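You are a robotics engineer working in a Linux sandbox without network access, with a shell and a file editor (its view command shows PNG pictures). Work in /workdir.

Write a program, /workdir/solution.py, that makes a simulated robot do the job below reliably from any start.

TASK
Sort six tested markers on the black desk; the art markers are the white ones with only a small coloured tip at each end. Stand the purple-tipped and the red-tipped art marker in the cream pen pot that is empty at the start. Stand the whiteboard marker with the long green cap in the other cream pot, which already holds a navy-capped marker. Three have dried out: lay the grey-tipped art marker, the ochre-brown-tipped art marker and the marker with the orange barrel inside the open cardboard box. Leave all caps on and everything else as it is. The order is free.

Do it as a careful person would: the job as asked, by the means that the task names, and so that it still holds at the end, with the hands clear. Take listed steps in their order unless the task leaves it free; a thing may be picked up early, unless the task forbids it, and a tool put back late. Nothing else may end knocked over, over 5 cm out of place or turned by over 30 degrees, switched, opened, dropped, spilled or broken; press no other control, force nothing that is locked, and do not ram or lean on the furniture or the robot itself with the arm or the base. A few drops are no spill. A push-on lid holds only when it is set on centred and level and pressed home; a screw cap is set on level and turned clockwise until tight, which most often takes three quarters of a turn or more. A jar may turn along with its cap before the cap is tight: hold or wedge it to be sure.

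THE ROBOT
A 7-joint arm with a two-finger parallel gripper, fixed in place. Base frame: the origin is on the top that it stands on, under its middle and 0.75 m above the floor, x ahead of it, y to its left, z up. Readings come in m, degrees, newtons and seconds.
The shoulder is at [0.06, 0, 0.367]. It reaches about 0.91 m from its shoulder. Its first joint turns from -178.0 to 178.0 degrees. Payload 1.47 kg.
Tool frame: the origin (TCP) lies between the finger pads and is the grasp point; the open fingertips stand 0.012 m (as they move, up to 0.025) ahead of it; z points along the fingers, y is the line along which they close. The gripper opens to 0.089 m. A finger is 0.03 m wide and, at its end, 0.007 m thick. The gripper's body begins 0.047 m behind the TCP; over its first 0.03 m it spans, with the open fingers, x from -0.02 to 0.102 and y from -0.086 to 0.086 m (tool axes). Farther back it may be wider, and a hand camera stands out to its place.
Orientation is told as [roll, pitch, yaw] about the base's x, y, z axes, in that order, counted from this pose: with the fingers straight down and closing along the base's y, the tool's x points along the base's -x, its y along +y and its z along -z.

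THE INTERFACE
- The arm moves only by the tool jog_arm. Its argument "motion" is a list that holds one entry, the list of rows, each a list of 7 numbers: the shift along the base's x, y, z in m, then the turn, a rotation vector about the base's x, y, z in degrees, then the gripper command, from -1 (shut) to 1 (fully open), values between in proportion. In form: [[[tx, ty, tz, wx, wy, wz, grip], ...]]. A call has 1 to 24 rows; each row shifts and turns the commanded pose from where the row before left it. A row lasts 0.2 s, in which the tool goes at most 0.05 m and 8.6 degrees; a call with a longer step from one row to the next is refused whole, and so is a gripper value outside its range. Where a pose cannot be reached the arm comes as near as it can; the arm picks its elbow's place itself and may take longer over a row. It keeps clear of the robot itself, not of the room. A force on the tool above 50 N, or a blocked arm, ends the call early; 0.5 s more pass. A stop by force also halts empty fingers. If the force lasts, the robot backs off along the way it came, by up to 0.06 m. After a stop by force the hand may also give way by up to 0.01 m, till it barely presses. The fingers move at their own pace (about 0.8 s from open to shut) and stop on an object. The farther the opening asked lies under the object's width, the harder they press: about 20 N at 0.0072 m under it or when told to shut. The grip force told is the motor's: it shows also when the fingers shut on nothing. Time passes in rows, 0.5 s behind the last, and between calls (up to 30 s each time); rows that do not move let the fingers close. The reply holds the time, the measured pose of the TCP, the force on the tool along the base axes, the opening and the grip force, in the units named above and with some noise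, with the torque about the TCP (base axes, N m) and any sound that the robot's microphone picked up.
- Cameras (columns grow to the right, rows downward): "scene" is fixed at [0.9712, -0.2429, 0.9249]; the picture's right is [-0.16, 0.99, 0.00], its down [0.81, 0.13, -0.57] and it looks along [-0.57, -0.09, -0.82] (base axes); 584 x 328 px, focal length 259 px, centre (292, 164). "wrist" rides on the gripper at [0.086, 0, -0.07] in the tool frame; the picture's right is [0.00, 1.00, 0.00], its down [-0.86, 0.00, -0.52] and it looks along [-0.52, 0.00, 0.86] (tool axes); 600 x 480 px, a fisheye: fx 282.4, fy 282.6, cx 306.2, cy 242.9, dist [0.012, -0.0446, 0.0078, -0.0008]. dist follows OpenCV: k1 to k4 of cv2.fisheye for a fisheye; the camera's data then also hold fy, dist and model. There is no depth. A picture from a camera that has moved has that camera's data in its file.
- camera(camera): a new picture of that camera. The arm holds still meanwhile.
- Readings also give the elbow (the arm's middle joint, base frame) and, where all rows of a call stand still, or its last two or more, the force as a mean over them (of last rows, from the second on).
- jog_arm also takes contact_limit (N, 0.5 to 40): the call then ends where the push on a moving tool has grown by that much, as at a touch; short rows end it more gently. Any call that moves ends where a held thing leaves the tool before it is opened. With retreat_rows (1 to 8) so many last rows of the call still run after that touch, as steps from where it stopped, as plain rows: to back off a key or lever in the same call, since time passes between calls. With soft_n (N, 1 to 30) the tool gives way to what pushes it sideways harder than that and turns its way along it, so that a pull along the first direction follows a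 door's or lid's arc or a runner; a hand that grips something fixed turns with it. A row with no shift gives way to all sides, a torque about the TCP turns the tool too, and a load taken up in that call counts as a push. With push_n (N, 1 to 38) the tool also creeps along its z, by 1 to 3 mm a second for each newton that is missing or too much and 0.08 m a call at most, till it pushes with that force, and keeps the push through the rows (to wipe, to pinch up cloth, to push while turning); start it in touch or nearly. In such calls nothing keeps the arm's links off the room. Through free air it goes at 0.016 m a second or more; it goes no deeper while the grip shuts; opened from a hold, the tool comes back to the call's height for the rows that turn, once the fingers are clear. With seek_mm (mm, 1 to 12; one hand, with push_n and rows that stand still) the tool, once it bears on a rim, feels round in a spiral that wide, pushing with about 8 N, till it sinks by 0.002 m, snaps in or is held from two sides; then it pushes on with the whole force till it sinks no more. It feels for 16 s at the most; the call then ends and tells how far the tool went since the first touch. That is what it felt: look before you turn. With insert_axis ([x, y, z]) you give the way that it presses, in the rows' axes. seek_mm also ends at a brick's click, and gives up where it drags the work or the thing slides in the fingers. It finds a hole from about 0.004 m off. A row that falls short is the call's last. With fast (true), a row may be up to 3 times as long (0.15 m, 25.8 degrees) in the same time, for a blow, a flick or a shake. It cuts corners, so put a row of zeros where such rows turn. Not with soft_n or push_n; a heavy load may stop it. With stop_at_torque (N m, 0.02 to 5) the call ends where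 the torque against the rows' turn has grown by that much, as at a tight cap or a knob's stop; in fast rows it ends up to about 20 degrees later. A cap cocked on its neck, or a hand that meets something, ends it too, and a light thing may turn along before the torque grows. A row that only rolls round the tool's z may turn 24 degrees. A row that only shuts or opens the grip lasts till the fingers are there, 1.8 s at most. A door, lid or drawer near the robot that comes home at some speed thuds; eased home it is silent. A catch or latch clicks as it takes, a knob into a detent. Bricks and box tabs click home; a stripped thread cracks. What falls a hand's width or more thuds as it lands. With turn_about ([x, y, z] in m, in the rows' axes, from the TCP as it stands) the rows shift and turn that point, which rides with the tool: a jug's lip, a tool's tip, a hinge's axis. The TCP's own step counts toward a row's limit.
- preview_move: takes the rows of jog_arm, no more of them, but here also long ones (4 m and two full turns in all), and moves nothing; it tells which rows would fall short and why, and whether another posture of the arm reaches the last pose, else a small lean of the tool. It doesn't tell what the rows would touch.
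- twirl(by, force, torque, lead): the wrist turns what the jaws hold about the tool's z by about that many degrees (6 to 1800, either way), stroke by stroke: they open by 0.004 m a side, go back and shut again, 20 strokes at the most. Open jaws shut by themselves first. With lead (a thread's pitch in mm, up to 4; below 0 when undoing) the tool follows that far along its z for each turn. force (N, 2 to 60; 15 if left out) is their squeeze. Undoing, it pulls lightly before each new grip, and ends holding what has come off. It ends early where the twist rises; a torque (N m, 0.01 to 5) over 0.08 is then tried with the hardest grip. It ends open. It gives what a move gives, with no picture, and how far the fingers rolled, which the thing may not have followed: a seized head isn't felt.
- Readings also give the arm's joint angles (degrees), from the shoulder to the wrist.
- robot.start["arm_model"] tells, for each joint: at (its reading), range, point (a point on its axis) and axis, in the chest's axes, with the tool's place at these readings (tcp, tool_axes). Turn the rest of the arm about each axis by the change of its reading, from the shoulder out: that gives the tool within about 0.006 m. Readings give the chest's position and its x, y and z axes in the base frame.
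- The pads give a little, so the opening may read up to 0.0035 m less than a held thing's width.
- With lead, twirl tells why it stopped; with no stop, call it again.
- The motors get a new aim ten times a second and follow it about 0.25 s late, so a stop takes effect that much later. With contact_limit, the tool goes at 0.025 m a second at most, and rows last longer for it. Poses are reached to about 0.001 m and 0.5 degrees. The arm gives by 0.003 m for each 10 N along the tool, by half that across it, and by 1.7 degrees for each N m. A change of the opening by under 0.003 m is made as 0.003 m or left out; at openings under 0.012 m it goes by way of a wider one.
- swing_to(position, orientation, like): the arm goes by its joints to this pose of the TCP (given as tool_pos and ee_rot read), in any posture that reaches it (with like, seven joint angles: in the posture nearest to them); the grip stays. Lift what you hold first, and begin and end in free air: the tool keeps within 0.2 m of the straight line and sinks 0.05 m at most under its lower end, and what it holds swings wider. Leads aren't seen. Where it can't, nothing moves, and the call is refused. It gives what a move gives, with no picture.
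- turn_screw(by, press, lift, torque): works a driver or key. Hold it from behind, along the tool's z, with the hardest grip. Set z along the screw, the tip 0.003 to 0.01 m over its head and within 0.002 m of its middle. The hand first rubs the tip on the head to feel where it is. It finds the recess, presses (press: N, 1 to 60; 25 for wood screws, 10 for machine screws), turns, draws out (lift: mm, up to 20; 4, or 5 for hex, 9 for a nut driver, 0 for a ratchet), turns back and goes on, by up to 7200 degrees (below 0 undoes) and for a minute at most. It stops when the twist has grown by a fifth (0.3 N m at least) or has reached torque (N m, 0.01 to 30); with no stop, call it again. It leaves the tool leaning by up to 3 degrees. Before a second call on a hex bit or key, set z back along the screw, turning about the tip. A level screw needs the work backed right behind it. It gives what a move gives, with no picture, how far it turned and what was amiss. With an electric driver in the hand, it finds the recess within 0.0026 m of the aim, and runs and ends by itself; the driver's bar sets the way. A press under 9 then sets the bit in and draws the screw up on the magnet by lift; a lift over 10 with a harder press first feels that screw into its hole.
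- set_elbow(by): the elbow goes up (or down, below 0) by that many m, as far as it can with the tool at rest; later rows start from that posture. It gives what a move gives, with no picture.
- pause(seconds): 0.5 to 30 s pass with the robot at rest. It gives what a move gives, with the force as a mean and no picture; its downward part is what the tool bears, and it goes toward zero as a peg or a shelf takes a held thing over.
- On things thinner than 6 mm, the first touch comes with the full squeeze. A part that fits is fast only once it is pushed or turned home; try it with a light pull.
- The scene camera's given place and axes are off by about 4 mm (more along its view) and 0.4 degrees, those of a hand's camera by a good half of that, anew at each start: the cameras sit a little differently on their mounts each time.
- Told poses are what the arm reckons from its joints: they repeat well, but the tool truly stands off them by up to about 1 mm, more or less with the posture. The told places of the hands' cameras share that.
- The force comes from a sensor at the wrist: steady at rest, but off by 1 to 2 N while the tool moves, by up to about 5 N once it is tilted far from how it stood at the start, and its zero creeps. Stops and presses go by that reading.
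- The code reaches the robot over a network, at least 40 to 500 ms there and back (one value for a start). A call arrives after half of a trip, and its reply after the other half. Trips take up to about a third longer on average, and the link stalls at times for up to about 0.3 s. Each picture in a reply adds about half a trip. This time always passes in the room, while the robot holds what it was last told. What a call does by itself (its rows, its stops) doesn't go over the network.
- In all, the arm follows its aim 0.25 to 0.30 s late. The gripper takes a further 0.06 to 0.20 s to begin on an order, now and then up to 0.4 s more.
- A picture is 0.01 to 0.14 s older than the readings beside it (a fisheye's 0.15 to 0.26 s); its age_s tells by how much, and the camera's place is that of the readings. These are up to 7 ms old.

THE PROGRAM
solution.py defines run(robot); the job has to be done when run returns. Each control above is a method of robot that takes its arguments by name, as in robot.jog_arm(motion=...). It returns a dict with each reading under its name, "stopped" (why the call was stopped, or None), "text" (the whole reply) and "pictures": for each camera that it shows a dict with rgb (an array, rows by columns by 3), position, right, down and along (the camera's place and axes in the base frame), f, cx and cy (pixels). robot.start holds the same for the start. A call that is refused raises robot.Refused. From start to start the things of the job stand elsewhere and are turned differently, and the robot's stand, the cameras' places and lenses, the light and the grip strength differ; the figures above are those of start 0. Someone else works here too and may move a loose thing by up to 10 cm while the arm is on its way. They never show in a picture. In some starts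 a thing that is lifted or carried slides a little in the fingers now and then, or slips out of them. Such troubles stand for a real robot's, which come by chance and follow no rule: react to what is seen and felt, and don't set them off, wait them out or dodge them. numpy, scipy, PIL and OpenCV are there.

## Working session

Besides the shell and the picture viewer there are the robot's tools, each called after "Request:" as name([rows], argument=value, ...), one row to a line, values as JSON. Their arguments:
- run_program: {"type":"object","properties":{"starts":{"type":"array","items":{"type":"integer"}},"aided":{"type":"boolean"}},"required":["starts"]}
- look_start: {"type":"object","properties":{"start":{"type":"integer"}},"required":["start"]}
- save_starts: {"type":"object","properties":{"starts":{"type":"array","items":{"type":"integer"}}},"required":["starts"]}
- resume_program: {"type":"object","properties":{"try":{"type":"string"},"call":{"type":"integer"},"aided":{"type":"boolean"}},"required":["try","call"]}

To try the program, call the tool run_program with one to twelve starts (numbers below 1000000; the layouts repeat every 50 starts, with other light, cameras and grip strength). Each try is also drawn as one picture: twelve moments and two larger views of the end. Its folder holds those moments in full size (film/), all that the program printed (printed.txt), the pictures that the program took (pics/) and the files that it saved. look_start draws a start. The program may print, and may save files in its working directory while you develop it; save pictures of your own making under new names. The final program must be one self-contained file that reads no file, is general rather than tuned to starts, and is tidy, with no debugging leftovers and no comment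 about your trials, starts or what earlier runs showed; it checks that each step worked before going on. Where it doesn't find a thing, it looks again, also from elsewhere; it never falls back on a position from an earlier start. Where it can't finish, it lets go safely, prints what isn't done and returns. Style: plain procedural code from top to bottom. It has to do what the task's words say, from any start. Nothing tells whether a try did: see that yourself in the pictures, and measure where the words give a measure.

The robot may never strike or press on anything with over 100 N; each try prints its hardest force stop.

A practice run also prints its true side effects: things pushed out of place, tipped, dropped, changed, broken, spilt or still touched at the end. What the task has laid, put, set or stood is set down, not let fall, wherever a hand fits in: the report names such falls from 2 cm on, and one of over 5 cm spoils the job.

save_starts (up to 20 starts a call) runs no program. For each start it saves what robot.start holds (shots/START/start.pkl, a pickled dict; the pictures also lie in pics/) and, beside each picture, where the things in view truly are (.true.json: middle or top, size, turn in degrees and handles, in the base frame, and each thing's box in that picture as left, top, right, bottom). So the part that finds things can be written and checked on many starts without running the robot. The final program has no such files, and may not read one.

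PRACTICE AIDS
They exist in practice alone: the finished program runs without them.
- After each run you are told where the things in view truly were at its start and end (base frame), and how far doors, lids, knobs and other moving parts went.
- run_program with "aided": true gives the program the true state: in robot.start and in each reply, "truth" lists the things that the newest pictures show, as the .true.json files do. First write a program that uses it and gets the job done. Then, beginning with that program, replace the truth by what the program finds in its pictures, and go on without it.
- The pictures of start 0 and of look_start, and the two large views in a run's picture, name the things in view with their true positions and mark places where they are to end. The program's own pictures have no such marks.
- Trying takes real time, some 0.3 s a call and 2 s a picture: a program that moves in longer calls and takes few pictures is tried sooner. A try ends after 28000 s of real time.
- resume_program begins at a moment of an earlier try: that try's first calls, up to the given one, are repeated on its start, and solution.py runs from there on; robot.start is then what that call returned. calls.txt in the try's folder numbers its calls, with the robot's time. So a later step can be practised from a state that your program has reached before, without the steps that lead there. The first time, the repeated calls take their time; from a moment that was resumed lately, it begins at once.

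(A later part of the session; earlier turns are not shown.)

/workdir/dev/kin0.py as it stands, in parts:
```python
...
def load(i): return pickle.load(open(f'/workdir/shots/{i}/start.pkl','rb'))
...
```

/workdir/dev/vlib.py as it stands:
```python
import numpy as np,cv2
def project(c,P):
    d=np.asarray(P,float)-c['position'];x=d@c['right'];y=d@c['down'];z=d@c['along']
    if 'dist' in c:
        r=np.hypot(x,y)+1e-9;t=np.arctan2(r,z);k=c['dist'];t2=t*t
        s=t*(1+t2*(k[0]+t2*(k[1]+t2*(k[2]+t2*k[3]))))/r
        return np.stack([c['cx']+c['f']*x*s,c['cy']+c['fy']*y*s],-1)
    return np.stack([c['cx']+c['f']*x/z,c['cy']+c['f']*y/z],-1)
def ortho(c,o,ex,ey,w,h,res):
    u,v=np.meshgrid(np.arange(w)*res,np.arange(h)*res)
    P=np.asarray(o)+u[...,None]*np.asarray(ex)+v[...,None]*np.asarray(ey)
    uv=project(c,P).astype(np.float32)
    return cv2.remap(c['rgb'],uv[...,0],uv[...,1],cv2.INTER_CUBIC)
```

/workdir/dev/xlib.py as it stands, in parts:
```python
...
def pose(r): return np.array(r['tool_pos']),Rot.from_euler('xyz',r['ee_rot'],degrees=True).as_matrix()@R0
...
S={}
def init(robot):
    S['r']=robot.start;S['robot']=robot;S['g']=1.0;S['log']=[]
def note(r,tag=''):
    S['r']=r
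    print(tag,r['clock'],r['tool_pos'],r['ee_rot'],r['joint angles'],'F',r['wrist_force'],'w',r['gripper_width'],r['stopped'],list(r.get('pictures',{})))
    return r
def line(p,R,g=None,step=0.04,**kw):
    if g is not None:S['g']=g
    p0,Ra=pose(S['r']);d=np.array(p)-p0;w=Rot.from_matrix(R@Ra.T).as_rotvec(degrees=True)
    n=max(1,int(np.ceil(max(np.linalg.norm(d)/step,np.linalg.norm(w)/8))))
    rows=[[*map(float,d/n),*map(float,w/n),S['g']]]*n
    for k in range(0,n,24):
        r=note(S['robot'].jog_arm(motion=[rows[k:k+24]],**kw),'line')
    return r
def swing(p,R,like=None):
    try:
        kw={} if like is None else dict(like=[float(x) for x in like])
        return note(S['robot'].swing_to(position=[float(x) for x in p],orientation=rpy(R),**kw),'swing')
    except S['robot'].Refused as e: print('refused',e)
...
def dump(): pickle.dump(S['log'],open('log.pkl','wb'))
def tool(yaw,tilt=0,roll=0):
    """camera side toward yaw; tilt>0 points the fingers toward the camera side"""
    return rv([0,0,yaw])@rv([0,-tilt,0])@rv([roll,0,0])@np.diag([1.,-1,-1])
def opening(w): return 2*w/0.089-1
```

```bash
cd /workdir; grep -v -E '^(clock|tool_pos|ee_rot|wrist_|gripper_w|finger_f|joint ang|elbow|chest|joints allow)' runs/005_start2/printed.txt | cut -c1-420 | awk '/^TOUCH/{print prev; print; next} {prev=$0} NR<=28{print}' | cut -c1-400
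```

```text
swing 3.5 [0.5496, 0.0498, 0.3002] [0.2, 19.9, -180.0] [10.8, -5.7, -4.4, 135.0, -5.4, 31.0, 10.5] F [0.2, 0.3, 0.6] w 0.0889 None []
line 5.8 [0.7006, -0.0792, 0.1007] [-0.2, 45.1, -179.9] [-22.8, 48.0, 15.6, 117.3, -1.2, -28.0, -15.7] F [1.0, 0.2, 0.2] w 0.0 None []
line 7.0 [0.8001, -0.0807, 0.0997] [-0.2, 30.1, 179.9] [-9.4, 56.7, 4.0, 82.6, 4.6, 11.1, -12.4] F [0.5, 0.3, 0.6] w 0.0 None []
line 8.0 [0.8195, -0.0791, 0.0304] [0.1, 29.9, -179.9] [-8.3, 70.3, 3.3, 69.1, 4.1, 11.1, -12.0] F [0.0, 0.4, 1.4] w 0.0 None []
would fall short: row 15, 16, 17, 18, 19, 20, 21, 22, 23, 24 (row 15: the arm is stretched; short by 0.004 m and 0.0 degrees; no clear posture reaches the last pose from here)
far 11.7 [0.873, -0.0797, 0.03] [0.1, 29.9, -179.9] [-6.5, 95.1, 1.9, 21.2, 2.7, 34.0, -9.1] F [-0.1, -0.2, 0.5] w 0.0 None []
out of reach, approached as far as the arm can: row 15 (row 15: the arm is stretched; short by 0.004 m and 0.0 degrees)
pause 13.2 [0.8732, -0.0797, 0.0303] [0.1, 29.9, -179.9] [-6.5, 95.1, 1.9, 21.2, 2.7, 34.0, -9.1] F [-0.2, 0.0, 0.3] w 0.0 None []
line 15.0 [0.8002, -0.0795, 0.1001] [0.1, 45.2, 179.8] [-15.3, 58.8, 11.7, 91.5, 3.1, -14.3, -16.4] F [0.5, 0.4, 0.6] w 0.0 None []
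line 16.0 [0.8208, -0.0809, 0.0304] [0.0, 44.9, -179.7] [-14.5, 72.9, 12.0, 76.8, 1.2, -13.2, -17.2] F [0.6, 0.4, 1.1] w 0.0 None []
would fall short: row 20, 21, 22, 23, 24 (row 20: the arm is stretched; short by 0.004 m and 0.0 degrees; no clear posture reaches the last pose from here)
far 20.7 [0.8959, -0.0809, 0.0307] [0.0, 44.9, -179.7] [-7.4, 99.9, 8.5, 21.6, 2.0, 14.3, -14.3] F [0.5, -0.5, 0.5] w 0.0 None []
out of reach, approached as far as the arm can: row 20 (row 20: the arm is stretched; short by 0.004 m and 0.0 degrees)
pause 22.2 [0.8958, -0.0807, 0.0303] [0.0, 44.9, -179.7] [-7.4, 99.8, 8.4, 21.7, 2.0, 14.2, -14.3] F [0.3, -0.4, 0.2] w 0.0 None []
line 24.0 [0.7994, -0.08, 0.0997] [0.1, 55.0, -179.9] [-19.0, 63.4, 15.0, 92.9, -4.1, -28.8, -14.3] F [0.2, 0.2, 0.7] w 0.0 None []
line 25.0 [0.8205, -0.0807, 0.0309] [0.1, 55.0, -179.9] [-17.4, 78.0, 15.0, 76.8, -6.2, -27.2, -14.7] F [0.8, 0.3, 0.9] w 0.0 None []
would fall short: row 20, 21, 22, 23, 24 (row 20: the arm is stretched; short by 0.003 m and 0.0 degrees; no clear posture reaches the last pose from here)
far 29.8 [0.8975, -0.0802, 0.0302] [-0.1, 54.9, 179.6] [-8.0, 104.4, 17.4, 20.8, -0.7, 1.1, -19.9] F [0.1, 0.3, 0.1] w 0.0 None []
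out of reach, approached as far as the arm can: row 20 (row 20: the arm is stretched; short by 0.003 m and 0.0 degrees)
pause 31.4 [0.8976, -0.0802, 0.0304] [0.0, 54.9, 179.7] [-8.0, 104.4, 17.4, 20.8, -0.8, 1.0, -19.9] F [0.2, 0.4, 0.3] w 0.0 None []
line 34.9 [0.4996, -0.0501, 0.0605] [-0.2, 0.0, 179.9] [-2.9, 27.0, -3.1, 133.6, 4.7, 19.5, -10.0] F [0.1, -0.2, -0.1] w 0.0 None []
line 35.7 [0.5004, -0.0509, 0.0355] [0.3, 0.2, 179.9] [-2.7, 31.4, -3.0, 132.6, 4.8, 15.9, -9.9] F [-0.1, -0.5, -0.1] w 0.0 None []
line 37.9 [0.5005, -0.05, 0.0246] [0.2, 0.2, -179.9] [-3.0, 33.4, -2.6, 132.0, 4.9, 14.5, -10.1] F [0.4, 0.8, 0.4] w 0.0 stopped in row 8: the force on the tool changed by as much as was asked; the commanded pose now lies on the row's line, as far along as the tool got []
line 37.9 [0.5005, -0.05, 0.0246] [0.2, 0.2, -179.9] [-3.0, 33.4, -2.6, 132.0, 4.9, 14.5, -10.1] F [0.4, 0.8, 0.4] w 0.0 stopped in row 8: the force on the tool changed by as much as was asked; the commanded pose now lies on the row's line, as far along as the tool got []
TOUCH 0 0 0.0
pause 38.9 [0.5002, -0.05, 0.0247] [0.2, 0.2, -179.9] [-3.1, 33.4, -2.6, 132.0, 5.0, 14.5, -10.1] F [0.3, 0.4, 0.0] w 0.0 None []
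line 40.3 [0.4997, -0.0495, 0.0597] [-0.3, 0.0, -179.9] [-3.2, 27.1, -2.8, 133.5, 4.6, 19.5, -10.1] F [0.1, 0.3, 0.2] w 0.0299 None []
line 41.1 [0.4996, -0.0496, 0.0357] [0.1, -0.3, -179.9] [-3.0, 31.4, -2.7, 132.4, 4.6, 16.6, -9.9] F [-0.6, 0.3, 0.0] w 0.0299 None []
line 43.2 [0.5003, -0.0495, 0.0249] [0.1, -0.1, -179.9] [-3.2, 33.4, -2.5, 131.8, 4.8, 15.1, -10.0] F [-0.1, 0.2, 0.0] w 0.0299 stopped in row 8: the force on the tool changed by as much as was asked; the commanded pose now lies on the row's line, as far along as the tool got []
line 43.2 [0.5003, -0.0495, 0.0249] [0.1, -0.1, -179.9] [-3.2, 33.4, -2.5, 131.8, 4.8, 15.1, -10.0] F [-0.1, 0.2, 0.0] w 0.0299 stopped in row 8: the force on the tool changed by as much as was asked; the commanded pose now lies on the row's line, as far along as the tool got []
TOUCH 0 0 0.03
line 48.1 [0.5003, -0.05, 0.0291] [0.0, 30.3, -179.8] [-20.0, 41.4, 11.0, 148.3, 0.6, -38.7, -14.3] F [0.1, 0.0, 0.9] w 0.0299 stopped in row 5: the force on the tool changed by as much as was asked; the commanded pose now lies on the row's line, as far along as the tool got []
TOUCH 30 0 0.03
line 52.8 [0.4998, -0.0494, 0.0284] [-0.4, 44.7, 179.3] [-22.5, 54.5, 10.5, 147.6, -5.7, -64.4, -14.7] F [0.0, 0.0, 0.9] w 0.0299 stopped in row 6: the force on the tool changed by as much as was asked; the commanded pose now lies on the row's line, as far along as the tool got []
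TOUCH 45 0 0.03
line 58.8 [0.4996, -0.0497, 0.0292] [-0.1, -30.2, 179.9] [0.3, 47.4, -6.2, 100.3, 2.4, 62.6, -6.7] F [-0.3, 0.0, 0.0] w 0.0299 stopped in row 5: the force on the tool changed by as much as was asked; the commanded pose now lies on the row's line, as far along as the tool got []
TOUCH -30 0 0.03
line 64.7 [0.5008, -0.0497, 0.0243] [-19.8, -0.2, 179.6] [-23.1, 36.1, 11.0, 126.3, 30.0, 26.1, -41.4] F [-0.6, 0.5, 0.8] w 0.0 stopped in row 8: the force on the tool changed by as much as was asked; the commanded pose now lies on the row's line, as far along as the tool got []
TOUCH 0 20 0.0
line 69.5 [0.5001, -0.0508, 0.0305] [-20.2, -0.3, 179.8] [-23.4, 35.2, 11.0, 126.3, 29.8, 27.5, -41.4] F [0.1, 0.0, 0.4] w 0.0299 stopped in row 5: the force on the tool changed by as much as was asked; the commanded pose now lies on the row's line, as far along as the tool got []
TOUCH 0 20 0.03
```

```bash
cd /workdir; cat >> dev/xlib.py <<'E'
def truth(*names):
    r=S['robot'].camera(camera='scene');r2=S['robot'].camera(camera='wrist')
    T={t['name']:t for t in r['truth']+r2['truth']}
    for n,t in T.items():
        if any(n.startswith(a) for a in names):print('   TRUE',n,t.get('centre'),t.get('yaw'),t.get('tilt'),t.get('foot_top_z'))
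    return T
def shot(tag):
    r=S['robot'].camera(camera='wrist');S['log'].append((tag,dict(S['r']),r));return r
def grip(w):
    S['g']=opening(w) if w>0 else -1
    return note(S['robot'].jog_arm(motion=[[[0,0,0,0,0,0,S['g']]]]),'grip')
E
cat > dev/x3.py <<'E'
def low(R,G,clear=0.0015):
    c=np.array([0.015*(-1 if R[2,0]>0 else 1),0,0.025])
    p=np.array([G[0],G[1],clear])-R@c
    return p
def run(robot):
    init(robot)
    up=np.array([0,0,1.])
    swing([0.55,0.05,0.3],tool(0,20),[0,0,0,90,0,70,0])
    # purple, camera on top, free end toward -y
    R=tool(-90,40);p=low(R,[0.64,0.115])
    swing(p+0.1*up,R);line(p+0.1*up,R,g=opening(0.04));shot('hover')
    line(p+0.01*up,R);line(p,R,step=0.003,contact_limit=4);shot('down');r=grip(0);print(r['finger_force'])
    line(p+0.1*up,R);shot('held');truth('purple')
    R2=tool(-90,0);line(p+0.2*up,R2);shot('held2');truth('purple')
    q=p+[-0.08,0.2,0];line(q+0.1*up,R);line(q+0.01*up,R);line(q-0.003*up,R,step=0.002,contact_limit=2);grip(0.03);line(q+0.1*up,R);truth('purple');shot('onpaper')
    # green, camera below, free end toward -y
    R=tool(90,-30);p=low(R,[0.73,0.035]);R=tool(-90,-30);p=low(R,[0.73,0.035])
    swing(p+0.1*up,R);line(p+0.1*up,R,g=opening(0.04));shot('hover')
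    line(p+0.01*up,R);line(p,R,step=0.003,contact_limit=4);r=grip(0);print(r['finger_force'])
    line(p+0.1*up,R);shot('held');truth('green')
    q=p+[-0.25,0.2,0];swing(q+0.1*up,R);line(q+0.01*up,R);line(q-0.003*up,R,step=0.002,contact_limit=2);grip(0.03);line(q+0.1*up,R);truth('green')
    swing([0.55,0.28,0.2],tool(20,30),[0,0,0,90,0,70,0]);grip(0.089);shot('onpaper')
    # rake the brown one, then the grey one
    for name,x,tilt in (('brown',0.82,30),('grey',0.89,50)):
        R=tool(0,tilt);a=np.radians(tilt)
        p=low(R,[x+0.007/np.cos(a)+0.005*np.tan(a)+0.001,0.01],0.002)
        swing(p+[-0.03,0,0.08],R,[0,60,0,70,0,10,0]);grip(0)
        line(p+[0,0,0.025],R);line(p,R,step=0.003,contact_limit=6);truth(name)
        for k in range(4):
            line(pose(S['r'])[0]*[1,1,0]+[-0.02,0,p[2]],R,step=0.004,contact_limit=10);truth(name)
        line(pose(S['r'])[0]+[0,0,0.08],R);truth(name)
    dump()
E
cat dev/xlib.py dev/x3.py > solution.py
```

```text
(no output)
```

Request:
run_program(starts=[2], aided=true)

```text
start 2: the program ran to its end; ended at 83 s after 86 calls; force stops 0; side effects: none; picture: runs/006_start2/film.png
truly, at the start (base frame, m): purple-tipped art marker middle [0.64, 0.07, 0.007], turned 0.0 degrees; front pen pot middle [0.86, 0.247, 0.057], turned 159.0 degrees; green-capped Fernsteep whiteboard marker middle [0.73, 0.082, 0.008], turned 0.0 degrees; back pen pot middle [0.807, 0.378, 0.057], turned 20.0 degrees; brown-tipped art marker middle [0.82, 0.03, 0.007], turned 0.0 degrees; cardboard box top [0.283, 0.102, 0.003], turned 137.0 degrees; orange permanent marker middle [0.56, 0.082, 0.008], turned 0.0 degrees; grey-tipped art marker middle [0.89, 0.03, 0.007], turned 0.0 degrees; red-tipped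 art marker middle [0.69, -0.06, 0.007], turned 90.0 degrees; cardboard box middle [0.283, 0.102, 0.023], turned 137.0 degrees
truly, at the end (base frame, m): purple-tipped art marker middle [0.569, 0.271, 0.008], turned 1.0 degrees; front pen pot middle [0.86, 0.247, 0.057], turned 159.0 degrees; green-capped Fernsteep whiteboard marker middle [0.48, 0.283, 0.009], turned 0.0 degrees; back pen pot middle [0.807, 0.378, 0.057], turned 20.0 degrees; brown-tipped art marker middle [0.763, 0.046, 0.007], turned -37.0 degrees; cardboard box top [0.283, 0.102, 0.003], turned 137.0 degrees; orange permanent marker middle [0.56, 0.082, 0.008], turned 0.0 degrees; grey-tipped art marker middle [0.814, 0.03, 0.007], turned -5.0 degrees; red-tipped art marker middle [0.69, -0.06, 0.007], turned 90.0 degrees; chisel end cap middle [0.809, -0.03, 0.007], turned 175.0 degrees; fine end cap middle [0.819, 0.09, 0.007], turned -5.0 degrees; fine end cap middle [0.799, 0.094, 0.007], turned -37.0 degrees; chisel end cap middle [0.726, -0.002, 0.007], turned 143.0 degrees; chisel end cap middle [0.75, -0.06, 0.007], turned -90.0 degrees; fine end cap middle [0.63, -0.06, 0.007], turned 90.0 degrees; navy-capped Dolmiska whiteboard marker middle [0.823, 0.378, 0.066], turned 0.0 degrees
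 0.5] w 0.0 None []
   TRUE brown-tipped art marker [0.804, 0.032, 0.007] -11.0 90 [0.0, 0.014]
line 60.4 [0.7933, 0.0091, 0.0315] [-0.2, 29.6, 179.9] [4.3, 64.5, -3.2, 80.7, 12.8, 5.3, -8.7] F [0.8, 0.4, 0.1] w 0.0 None []
   TRUE brown-tipped art marker [0.788, 0.035, 0.007] -20.0 90 [0.0, 0.014]
line 62.4 [0.7733, 0.0093, 0.0305] [0.1, 30.2, -179.9] [4.1, 61.6, -2.3, 87.6, 13.0, 0.7, -9.5] F [0.4, 0.1, 0.6] w 0.0 None []
   TRUE brown-tipped art marker [0.773, 0.04, 0.007] -29.0 90 [0.0, 0.014]
line 64.4 [0.7536, 0.0086, 0.0318] [0.1, 30.2, -180.0] [3.5, 58.6, -1.3, 93.7, 13.1, -2.6, -10.1] F [0.2, 0.1, 0.5] w 0.0 None []
   TRUE brown-tipped art marker [0.763, 0.045, 0.007] -37.0 90 [0.0, 0.014]
line 65.8 [0.7532, 0.009, 0.1105] [0.1, 29.9, 179.5] [6.0, 47.1, -4.3, 99.1, 13.2, 4.1, -8.5] F [0.8, -0.1, 0.3] w 0.0 None []
   TRUE brown-tipped art marker [0.763, 0.045, 0.007] -38.0 90 [0.0, 0.014]
swing 68.1 [0.8686, 0.0098, 0.1096] [0.2, 49.8, -179.7] [2.1, 68.9, 0.3, 71.0, 11.2, -9.9, -9.9] F [1.0, 0.2, 0.7] w 0.0 None []
grip 68.9 [0.8687, 0.0098, 0.1099] [0.2, 49.8, -179.7] [2.1, 68.9, 0.3, 71.0, 11.2, -9.9, -9.9] F [0.9, 0.2, 0.5] w 0.0 None []
line 70.7 [0.8979, 0.0099, 0.0546] [-0.2, 50.1, 179.9] [2.8, 87.3, -2.4, 45.1, 11.0, -2.5, -7.4] F [0.2, -0.2, 0.2] w 0.0 None []
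line 73.2 [0.8981, 0.01, 0.0292] [-0.1, 50.1, 179.9] [2.8, 95.3, -3.8, 34.3, 10.6, 0.4, -5.6] F [0.4, 0.0, 0.5] w 0.0 None []
   TRUE grey-tipped art marker [0.89, 0.03, 0.007] 0.0 90 [0.0, 0.014]
line 75.2 [0.8784, 0.0104, 0.031] [-0.2, 50.2, 179.8] [2.2, 85.7, 0.0, 52.8, 10.4, -8.9, -8.8] F [1.3, 0.2, 2.9] w 0.0 None []
   TRUE grey-tipped art marker [0.874, 0.03, 0.007] -4.0 90 [0.0, 0.014]
line 77.2 [0.8589, 0.01, 0.0309] [0.2, 50.0, -179.9] [1.5, 80.6, 1.6, 63.2, 9.9, -14.1, -9.8] F [1.9, 0.3, 3.9] w 0.0 None []
   TRUE grey-tipped art marker [0.855, 0.03, 0.007] -4.0 90 [0.0, 0.014]
line 79.2 [0.8399, 0.0104, 0.031] [0.2, 50.1, -179.9] [0.6, 76.9, 3.0, 71.4, 9.2, -18.7, -10.2] F [1.7, 0.5, 4.9] w 0.0 None []
   TRUE grey-tipped art marker [0.836, 0.03, 0.007] -4.0 90 [0.0, 0.014]
line 81.2 [0.8217, 0.0101, 0.0308] [-0.3, 50.1, 179.7] [-0.4, 74.0, 4.3, 78.2, 8.4, -22.5, -10.2] F [2.8, 0.5, 6.6] w 0.0 None []
   TRUE grey-tipped art marker [0.817, 0.03, 0.007] -4.0 90 [0.0, 0.014]
line 82.7 [0.8192, 0.0101, 0.1068] [0.0, 49.6, 180.0] [0.2, 60.9, 3.1, 88.4, 9.7, -19.2, -10.1] F [0.7, 0.2, 0.7] w 0.0 None []
   TRUE grey-tipped art marker [0.814, 0.03, 0.007] -5.0 90 [0.0, 0.014]
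```

```bash
cd /workdir; grep -E 'TRUE|^grip|^[0-9]|refused|stopped' runs/006_start2/printed.txt | head -22 | cut -c1-200; python3 - <<'E'
import pickle,cv2,numpy as np
L=pickle.load(open('/workdir/runs/006_start2/log.pkl','rb'))
print([t for t,_,_ in L])
w=[r['pictures']['wrist']['rgb'][:,:,::-1] for t,c,r in L]
w=[w[i] for i in (0,2,3,4,6,7)]
cv2.imwrite('/workdir/view/a.png',np.vstack([np.hstack(w[:3]),np.hstack(w[3:6])]))
E
```

```text
grip 11.7 [0.6399, 0.1194, 0.0303] [-0.4, 39.7, 89.8] [52.3, 73.6, -42.9, 75.3, 7.8, 59.7, 113.9] F [0.4, 0.0, 0.0] w 0.0147 None []
28.4
   TRUE purple-tipped art marker [0.639, 0.07, 0.107] 0.0 90 [0.1, 0.115]
   TRUE purple-tipped art marker [0.641, 0.096, 0.181] 1.0 50 [0.132, 0.229]
line 20.9 [0.5599, 0.3197, 0.0305] [0.0, 40.2, 90.3] [58.9, 81.9, -36.7, 47.0, 7.8, 84.2, 129.5] F [0.0, -0.7, 1.0] w 0.0147 stopped in row 7: the force on the tool changed by as much as was asked; th
grip 21.9 [0.56, 0.3196, 0.0304] [0.0, 40.2, 90.3] [58.9, 81.9, -36.7, 47.0, 7.9, 84.2, 129.5] F [0.1, -0.4, 0.4] w 0.0299 None []
   TRUE purple-tipped art marker [0.565, 0.27, 0.008] 1.0 90 [0.0, 0.015]
grip 32.7 [0.7297, 0.0355, 0.0301] [-0.1, -30.1, 89.8] [-1.4, 69.5, -7.5, 60.5, 43.6, 61.0, 60.4] F [-0.4, 0.1, -0.3] w 0.0161 None []
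27.5
   TRUE green-capped Fernsteep whiteboard marker [0.73, 0.082, 0.107] 0.0 90 [0.098, 0.115]
line 41.4 [0.4803, 0.2358, 0.0305] [-0.1, -30.2, 90.5] [18.1, 36.9, 5.6, 123.9, 74.8, 25.4, 41.2] F [0.0, -0.4, 0.5] w 0.0161 stopped in row 7: the force on the tool changed by as much as was asked; t
grip 42.6 [0.4803, 0.2359, 0.0304] [-0.1, -30.3, 90.5] [18.1, 36.9, 5.6, 123.9, 74.8, 25.4, 41.2] F [0.1, -0.2, 0.2] w 0.0299 None []
   TRUE green-capped Fernsteep whiteboard marker [0.48, 0.283, 0.009] 0.0 90 [0.001, 0.017]
grip 48.7 [0.5507, 0.2805, 0.2002] [0.1, 30.0, -160.1] [6.6, 18.8, 19.2, 127.0, -57.6, 9.3, 58.5] F [0.1, 0.3, 0.5] w 0.0889 None []
grip 52.6 [0.8027, 0.0101, 0.1111] [-0.2, 30.0, 180.0] [5.8, 55.0, -5.3, 83.8, 13.0, 11.6, -8.2] F [0.7, 0.3, 0.7] w 0.0 None []
   TRUE brown-tipped art marker [0.82, 0.03, 0.007] 0.0 90 [0.0, 0.014]
   TRUE brown-tipped art marker [0.804, 0.032, 0.007] -11.0 90 [0.0, 0.014]
   TRUE brown-tipped art marker [0.788, 0.035, 0.007] -20.0 90 [0.0, 0.014]
   TRUE brown-tipped art marker [0.773, 0.04, 0.007] -29.0 90 [0.0, 0.014]
   TRUE brown-tipped art marker [0.763, 0.045, 0.007] -37.0 90 [0.0, 0.014]
   TRUE brown-tipped art marker [0.763, 0.045, 0.007] -38.0 90 [0.0, 0.014]
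grip 68.9 [0.8687, 0.0098, 0.1099] [0.2, 49.8, -179.7] [2.1, 68.9, 0.3, 71.0, 11.2, -9.9, -9.9] F [0.9, 0.2, 0.5] w 0.0 None []
['hover', 'down', 'held', 'held2', 'onpaper', 'hover', 'held', 'onpaper']
```

View /workdir/view/a.png

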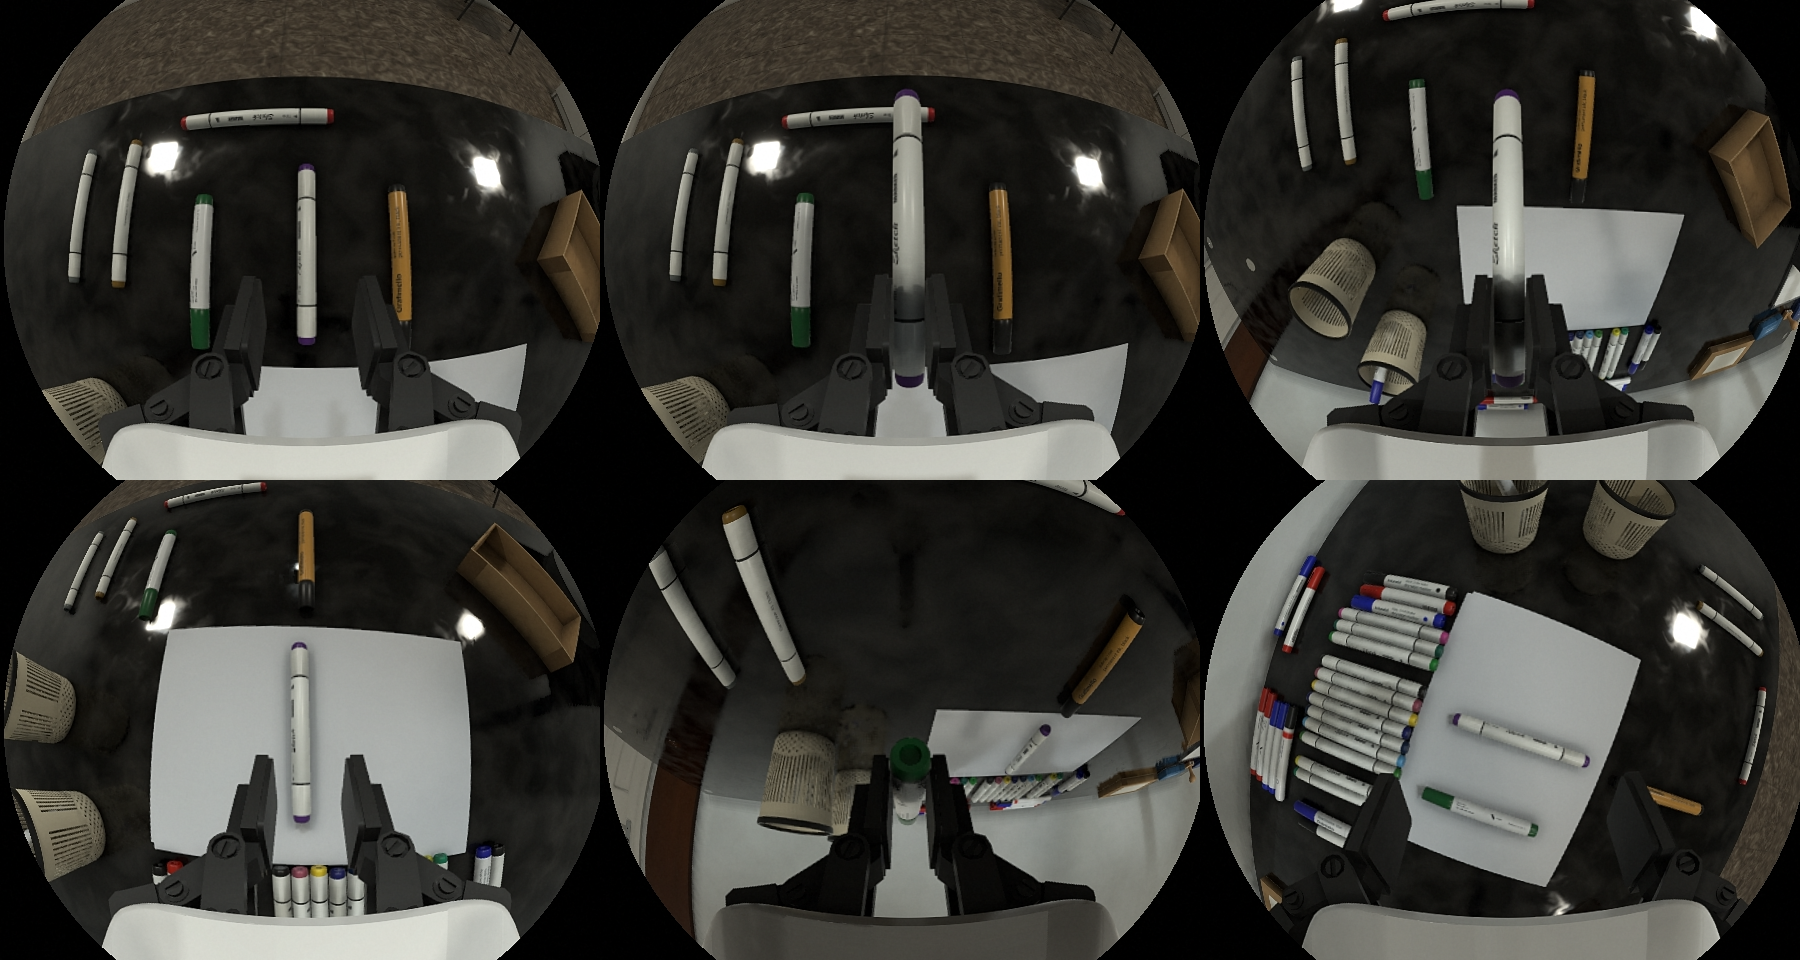

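```bash
cd /workdir; python3 - <<'E'
import sys;sys.path.insert(0,'/workdir/dev')
from vlib import *;from xlib import *
L=pickle.load(open('/workdir/runs/006_start2/log.pkl','rb'))
L4=pickle.load(open('/workdir/runs/004_start2/log.pkl','rb'))
def grid(im,res,x0,y0,step=0.01):
    im=(255*(im/255.)**0.7).astype(np.uint8)[:,:,::-1].copy()
    for k in range(-20,20):
        u=int(round((k*step-x0)/res));v=int(round((y0-k*step)/res))
        cv2.line(im,(u,0),(u,8),(0,255,255),1);cv2.putText(im,str(k),(u-4,20),0,0.35,(0,255,255),1)
        cv2.line(im,(0,v),(8,v),(0,255,255),1);cv2.putText(im,str(k),(10,v+4),0,0.35,(0,255,255),1)
    return im
out=[]
res=0.0003
for c,P in ((L[6][2]['pictures']['wrist'],[0.86,0.247]),(L4[2][2]['pictures']['wrist'],[0.86,0.247])):
    d=np.array([*P,0])-c['position'];d[2]=0;d/=np.linalg.norm(d);e=np.cross(d,[0,0,1])
    out.append(grid(ortho(c,np.array([*P,0.14])-0.075*e,e,[0,0,-1],500,540,res),res,-0.075,0.14))
c=L4[5][2]['pictures']['wrist']
out.append(grid(ortho(c,[0.807-0.075,0.378+0.08,0.111],[1,0,0],[0,-1,0],500,540,res),res,-0.075,0.08))
top=np.hstack(out)
c=L4[3][2]['pictures']['wrist'];c2=L4[4][2]['pictures']['wrist']
st=[grid(ortho(cc,[x-0.02,y-0.075,0.0075],[0,1,0],[1,0,0],500,135,res),res,-0.075,0.02) for cc,x,y in ((c,0.73,0.082),(c,0.82,0.03),(c2,0.56,0.082),(c2,0.64,0.07))]
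c=L4[8][2]['pictures']['wrist'];a=np.radians(137);ex=np.array([np.cos(a),np.sin(a),0]);ey=np.array([np.sin(a),-np.cos(a),0])
b=grid(ortho(c,np.array([0.283,0.102,0.045])-0.15*ex-0.081*ey,ex,ey,1000,540,res),res,-0.15,0.081)
cv2.imwrite('/workdir/view/a.png',np.vstack([top,np.hstack([np.vstack(st),b])]))
E
```

```text
(no output)
```

View /workdir/view/a.png

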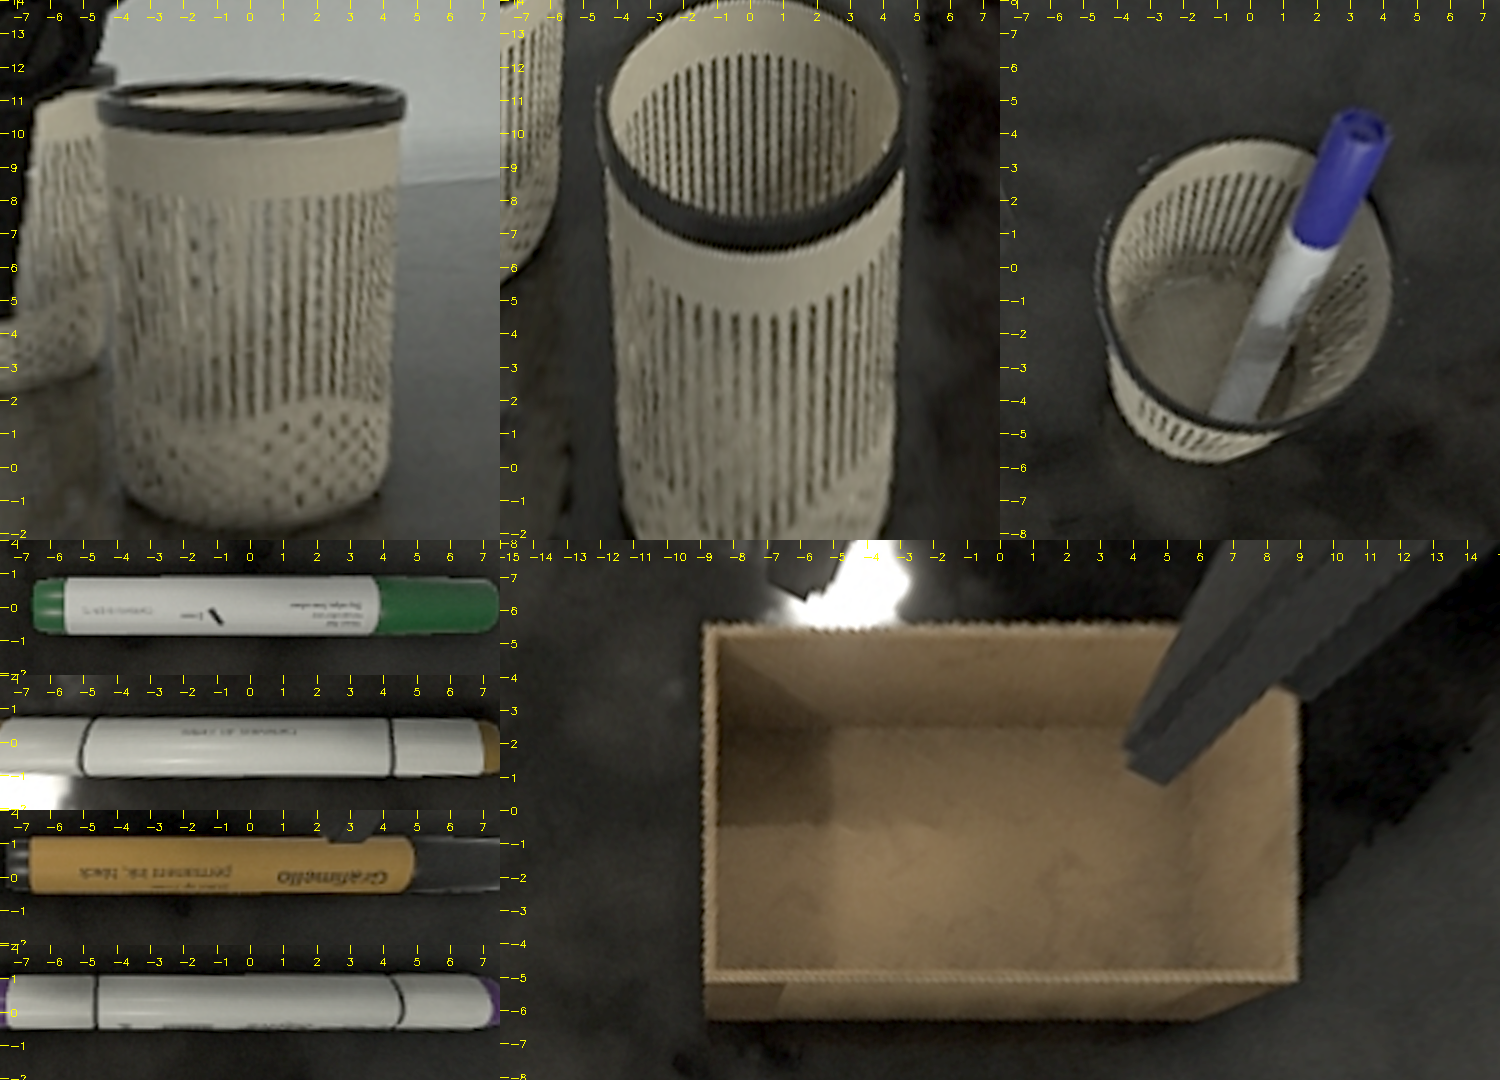

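```bash
cd /workdir; cat > dev/data.py <<'E'
import json,pickle,numpy as np
def start(i):
    s=pickle.load(open(f'/workdir/shots/{i}/start.pkl','rb'));t={}
    for c in('scene','wrist'):
        for x in json.load(open(f'/workdir/shots/{i}/pics/000_{c}.true.json'))['things']: t[x['name']]=x
    return s,t
KEY={'purple':'purple-tipped art marker','red':'red-tipped art marker','brown':'brown-tipped art marker','grey':'grey-tipped art marker','green':'green-capped Fernsteep whiteboard marker','orange':'orange permanent marker'}
EXT={'green':(-0.061,0.071),'orange':(-0.0705,0.076)}
def ends(t,k):
    x=t[KEY[k]];a=np.radians(x['yaw']);d=np.array([-np.sin(a),np.cos(a),0]);lo,hi=EXT.get(k,(-0.0755,0.0755))
    return np.array([x['centre']+lo*d,x['centre']+hi*d])
def box(t):
    x=t['cardboard box'];return np.array([*x.get('centre',x.get('top'))[:2],np.radians(x['yaw'])])
def pot(t,n): return np.array(t[n+' pen pot']['centre'][:2])
E
python3 - <<'E'
import sys;sys.path.insert(0,'/workdir/dev')
from vlib import *;from data import *
np.set_printoptions(precision=2,suppress=True,linewidth=200)
def samp(c,P):
    uv=project(c,P).round().astype(int).reshape(-1,2);h,w=c['rgb'].shape[:2]
    ok=(uv[:,0]>=0)&(uv[:,0]<w)&(uv[:,1]>=0)&(uv[:,1]<h)
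    if ok.sum()<3: return np.full(3,np.nan)
    return np.median(c['rgb'][uv[ok,1],uv[ok,0]],0)
g=np.random.default_rng(0)
rows={'scene':[],'wrist':[]}
for i in range(40):
    s,t=start(i)
    for cam in rows:
        c=s['pictures'][cam]
        e=ends(t,'purple');d=(e[1]-e[0])/0.151
        paper=samp(c,e.mean(0)+0.2*d+g.uniform(-0.06,0.06,(200,3))*[1,1,0])
        im=c['rgb'].reshape(-1,3).astype(float);m=im.min(1);M=im.max(1)
        ok=(M<250)&(M-m<0.25*M);lv=np.percentile(m[ok],97);w=np.median(im[ok&(m>0.75*lv)],0);w*=lv/w.min()
        desk=samp(c,e.mean(0)+g.uniform(-0.1,0.1,(200,3))*[1,1,0])
        bar=samp(c,e.mean(0)+g.uniform(-0.05,0.05,(200,1))*d)
        o=ends(t,'orange');org=samp(c,o.mean(0)+g.uniform(-0.05,0.03,(200,1))*d)
        b=samp(c,np.array([*box(t)[:2],0.03])+g.uniform(-0.035,0.035,(200,3))*[1,1,0])
        p=samp(c,np.array([*pot(t,'back'),0.06])+g.uniform(-0.025,0.025,(200,3)))
        rows[cam].append(np.hstack([w,paper/w,desk/w,bar/w,org/w,b/w,p/w]))
for cam in rows:
    a=np.array(rows[cam]).reshape(40,7,3)
    print(cam)
    for k,n in enumerate('white paper desk barrel orange box pot'.split()):
        x=a[:,k];S=x.sum(1)
        f=np.c_[x.mean(1),(x[:,0]-x[:,1])/S*3,(x[:,1]-x[:,2])/S*3]
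        print(' ',n,'lum,rg,gb  5%',np.nanpercentile(f,5,0),'50%',np.nanpercentile(f,50,0),'95%',np.nanpercentile(f,95,0))
E
```

```text
scene
  white lum,rg,gb  5% [140.48  -0.07  -0.04] 50% [165.51  -0.04   0.  ] 95% [198.86   0.01   0.04]
  paper lum,rg,gb  5% [ 0.9  -0.01 -0.04] 50% [ 0.98 -0.   -0.03] 95% [ 1.05  0.01 -0.02]
  desk lum,rg,gb  5% [ 0.1  -0.05 -0.05] 50% [ 0.13 -0.    0.03] 95% [0.16 0.06 0.09]
  barrel lum,rg,gb  5% [ 0.06 -0.13 -0.05] 50% [ 0.76 -0.    0.02] 95% [1.03 0.02 0.09]
  orange lum,rg,gb  5% [0.03 0.29 0.3 ] 50% [0.46 0.36 0.47] 95% [0.65 1.42 1.04]
  box lum,rg,gb  5% [0.32 0.27 0.26] 50% [0.41 0.3  0.32] 95% [0.5  0.33 0.34]
  pot lum,rg,gb  5% [0.3  0.05 0.01] 50% [0.62 0.07 0.13] 95% [0.75 0.1  0.17]
wrist
  white lum,rg,gb  5% [133.27  -0.09  -0.05] 50% [161.96  -0.03  -0.  ] 95% [196.48   0.01   0.04]
  paper lum,rg,gb  5% [ 0.91 -0.01 -0.04] 50% [ 1.01 -0.   -0.03] 95% [ 1.08  0.01 -0.01]
  desk lum,rg,gb  5% [ 0.09 -0.05 -0.01] 50% [0.13 0.01 0.05] 95% [0.21 0.05 0.17]
  barrel lum,rg,gb  5% [ 0.69 -0.02 -0.  ] 50% [0.94 0.01 0.01] 95% [1.06 0.03 0.05]
  orange lum,rg,gb  5% [0.44 0.23 0.25] 50% [0.59 0.37 0.49] 95% [0.8  0.42 0.54]
  box lum,rg,gb  5% [0.17 0.   0.04] 50% [0.41 0.3  0.32] 95% [0.52 0.33 0.36]
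  pot lum,rg,gb  5% [0.13 0.05 0.06] 50% [0.52 0.07 0.14] 95% [0.7  0.09 0.17]
```

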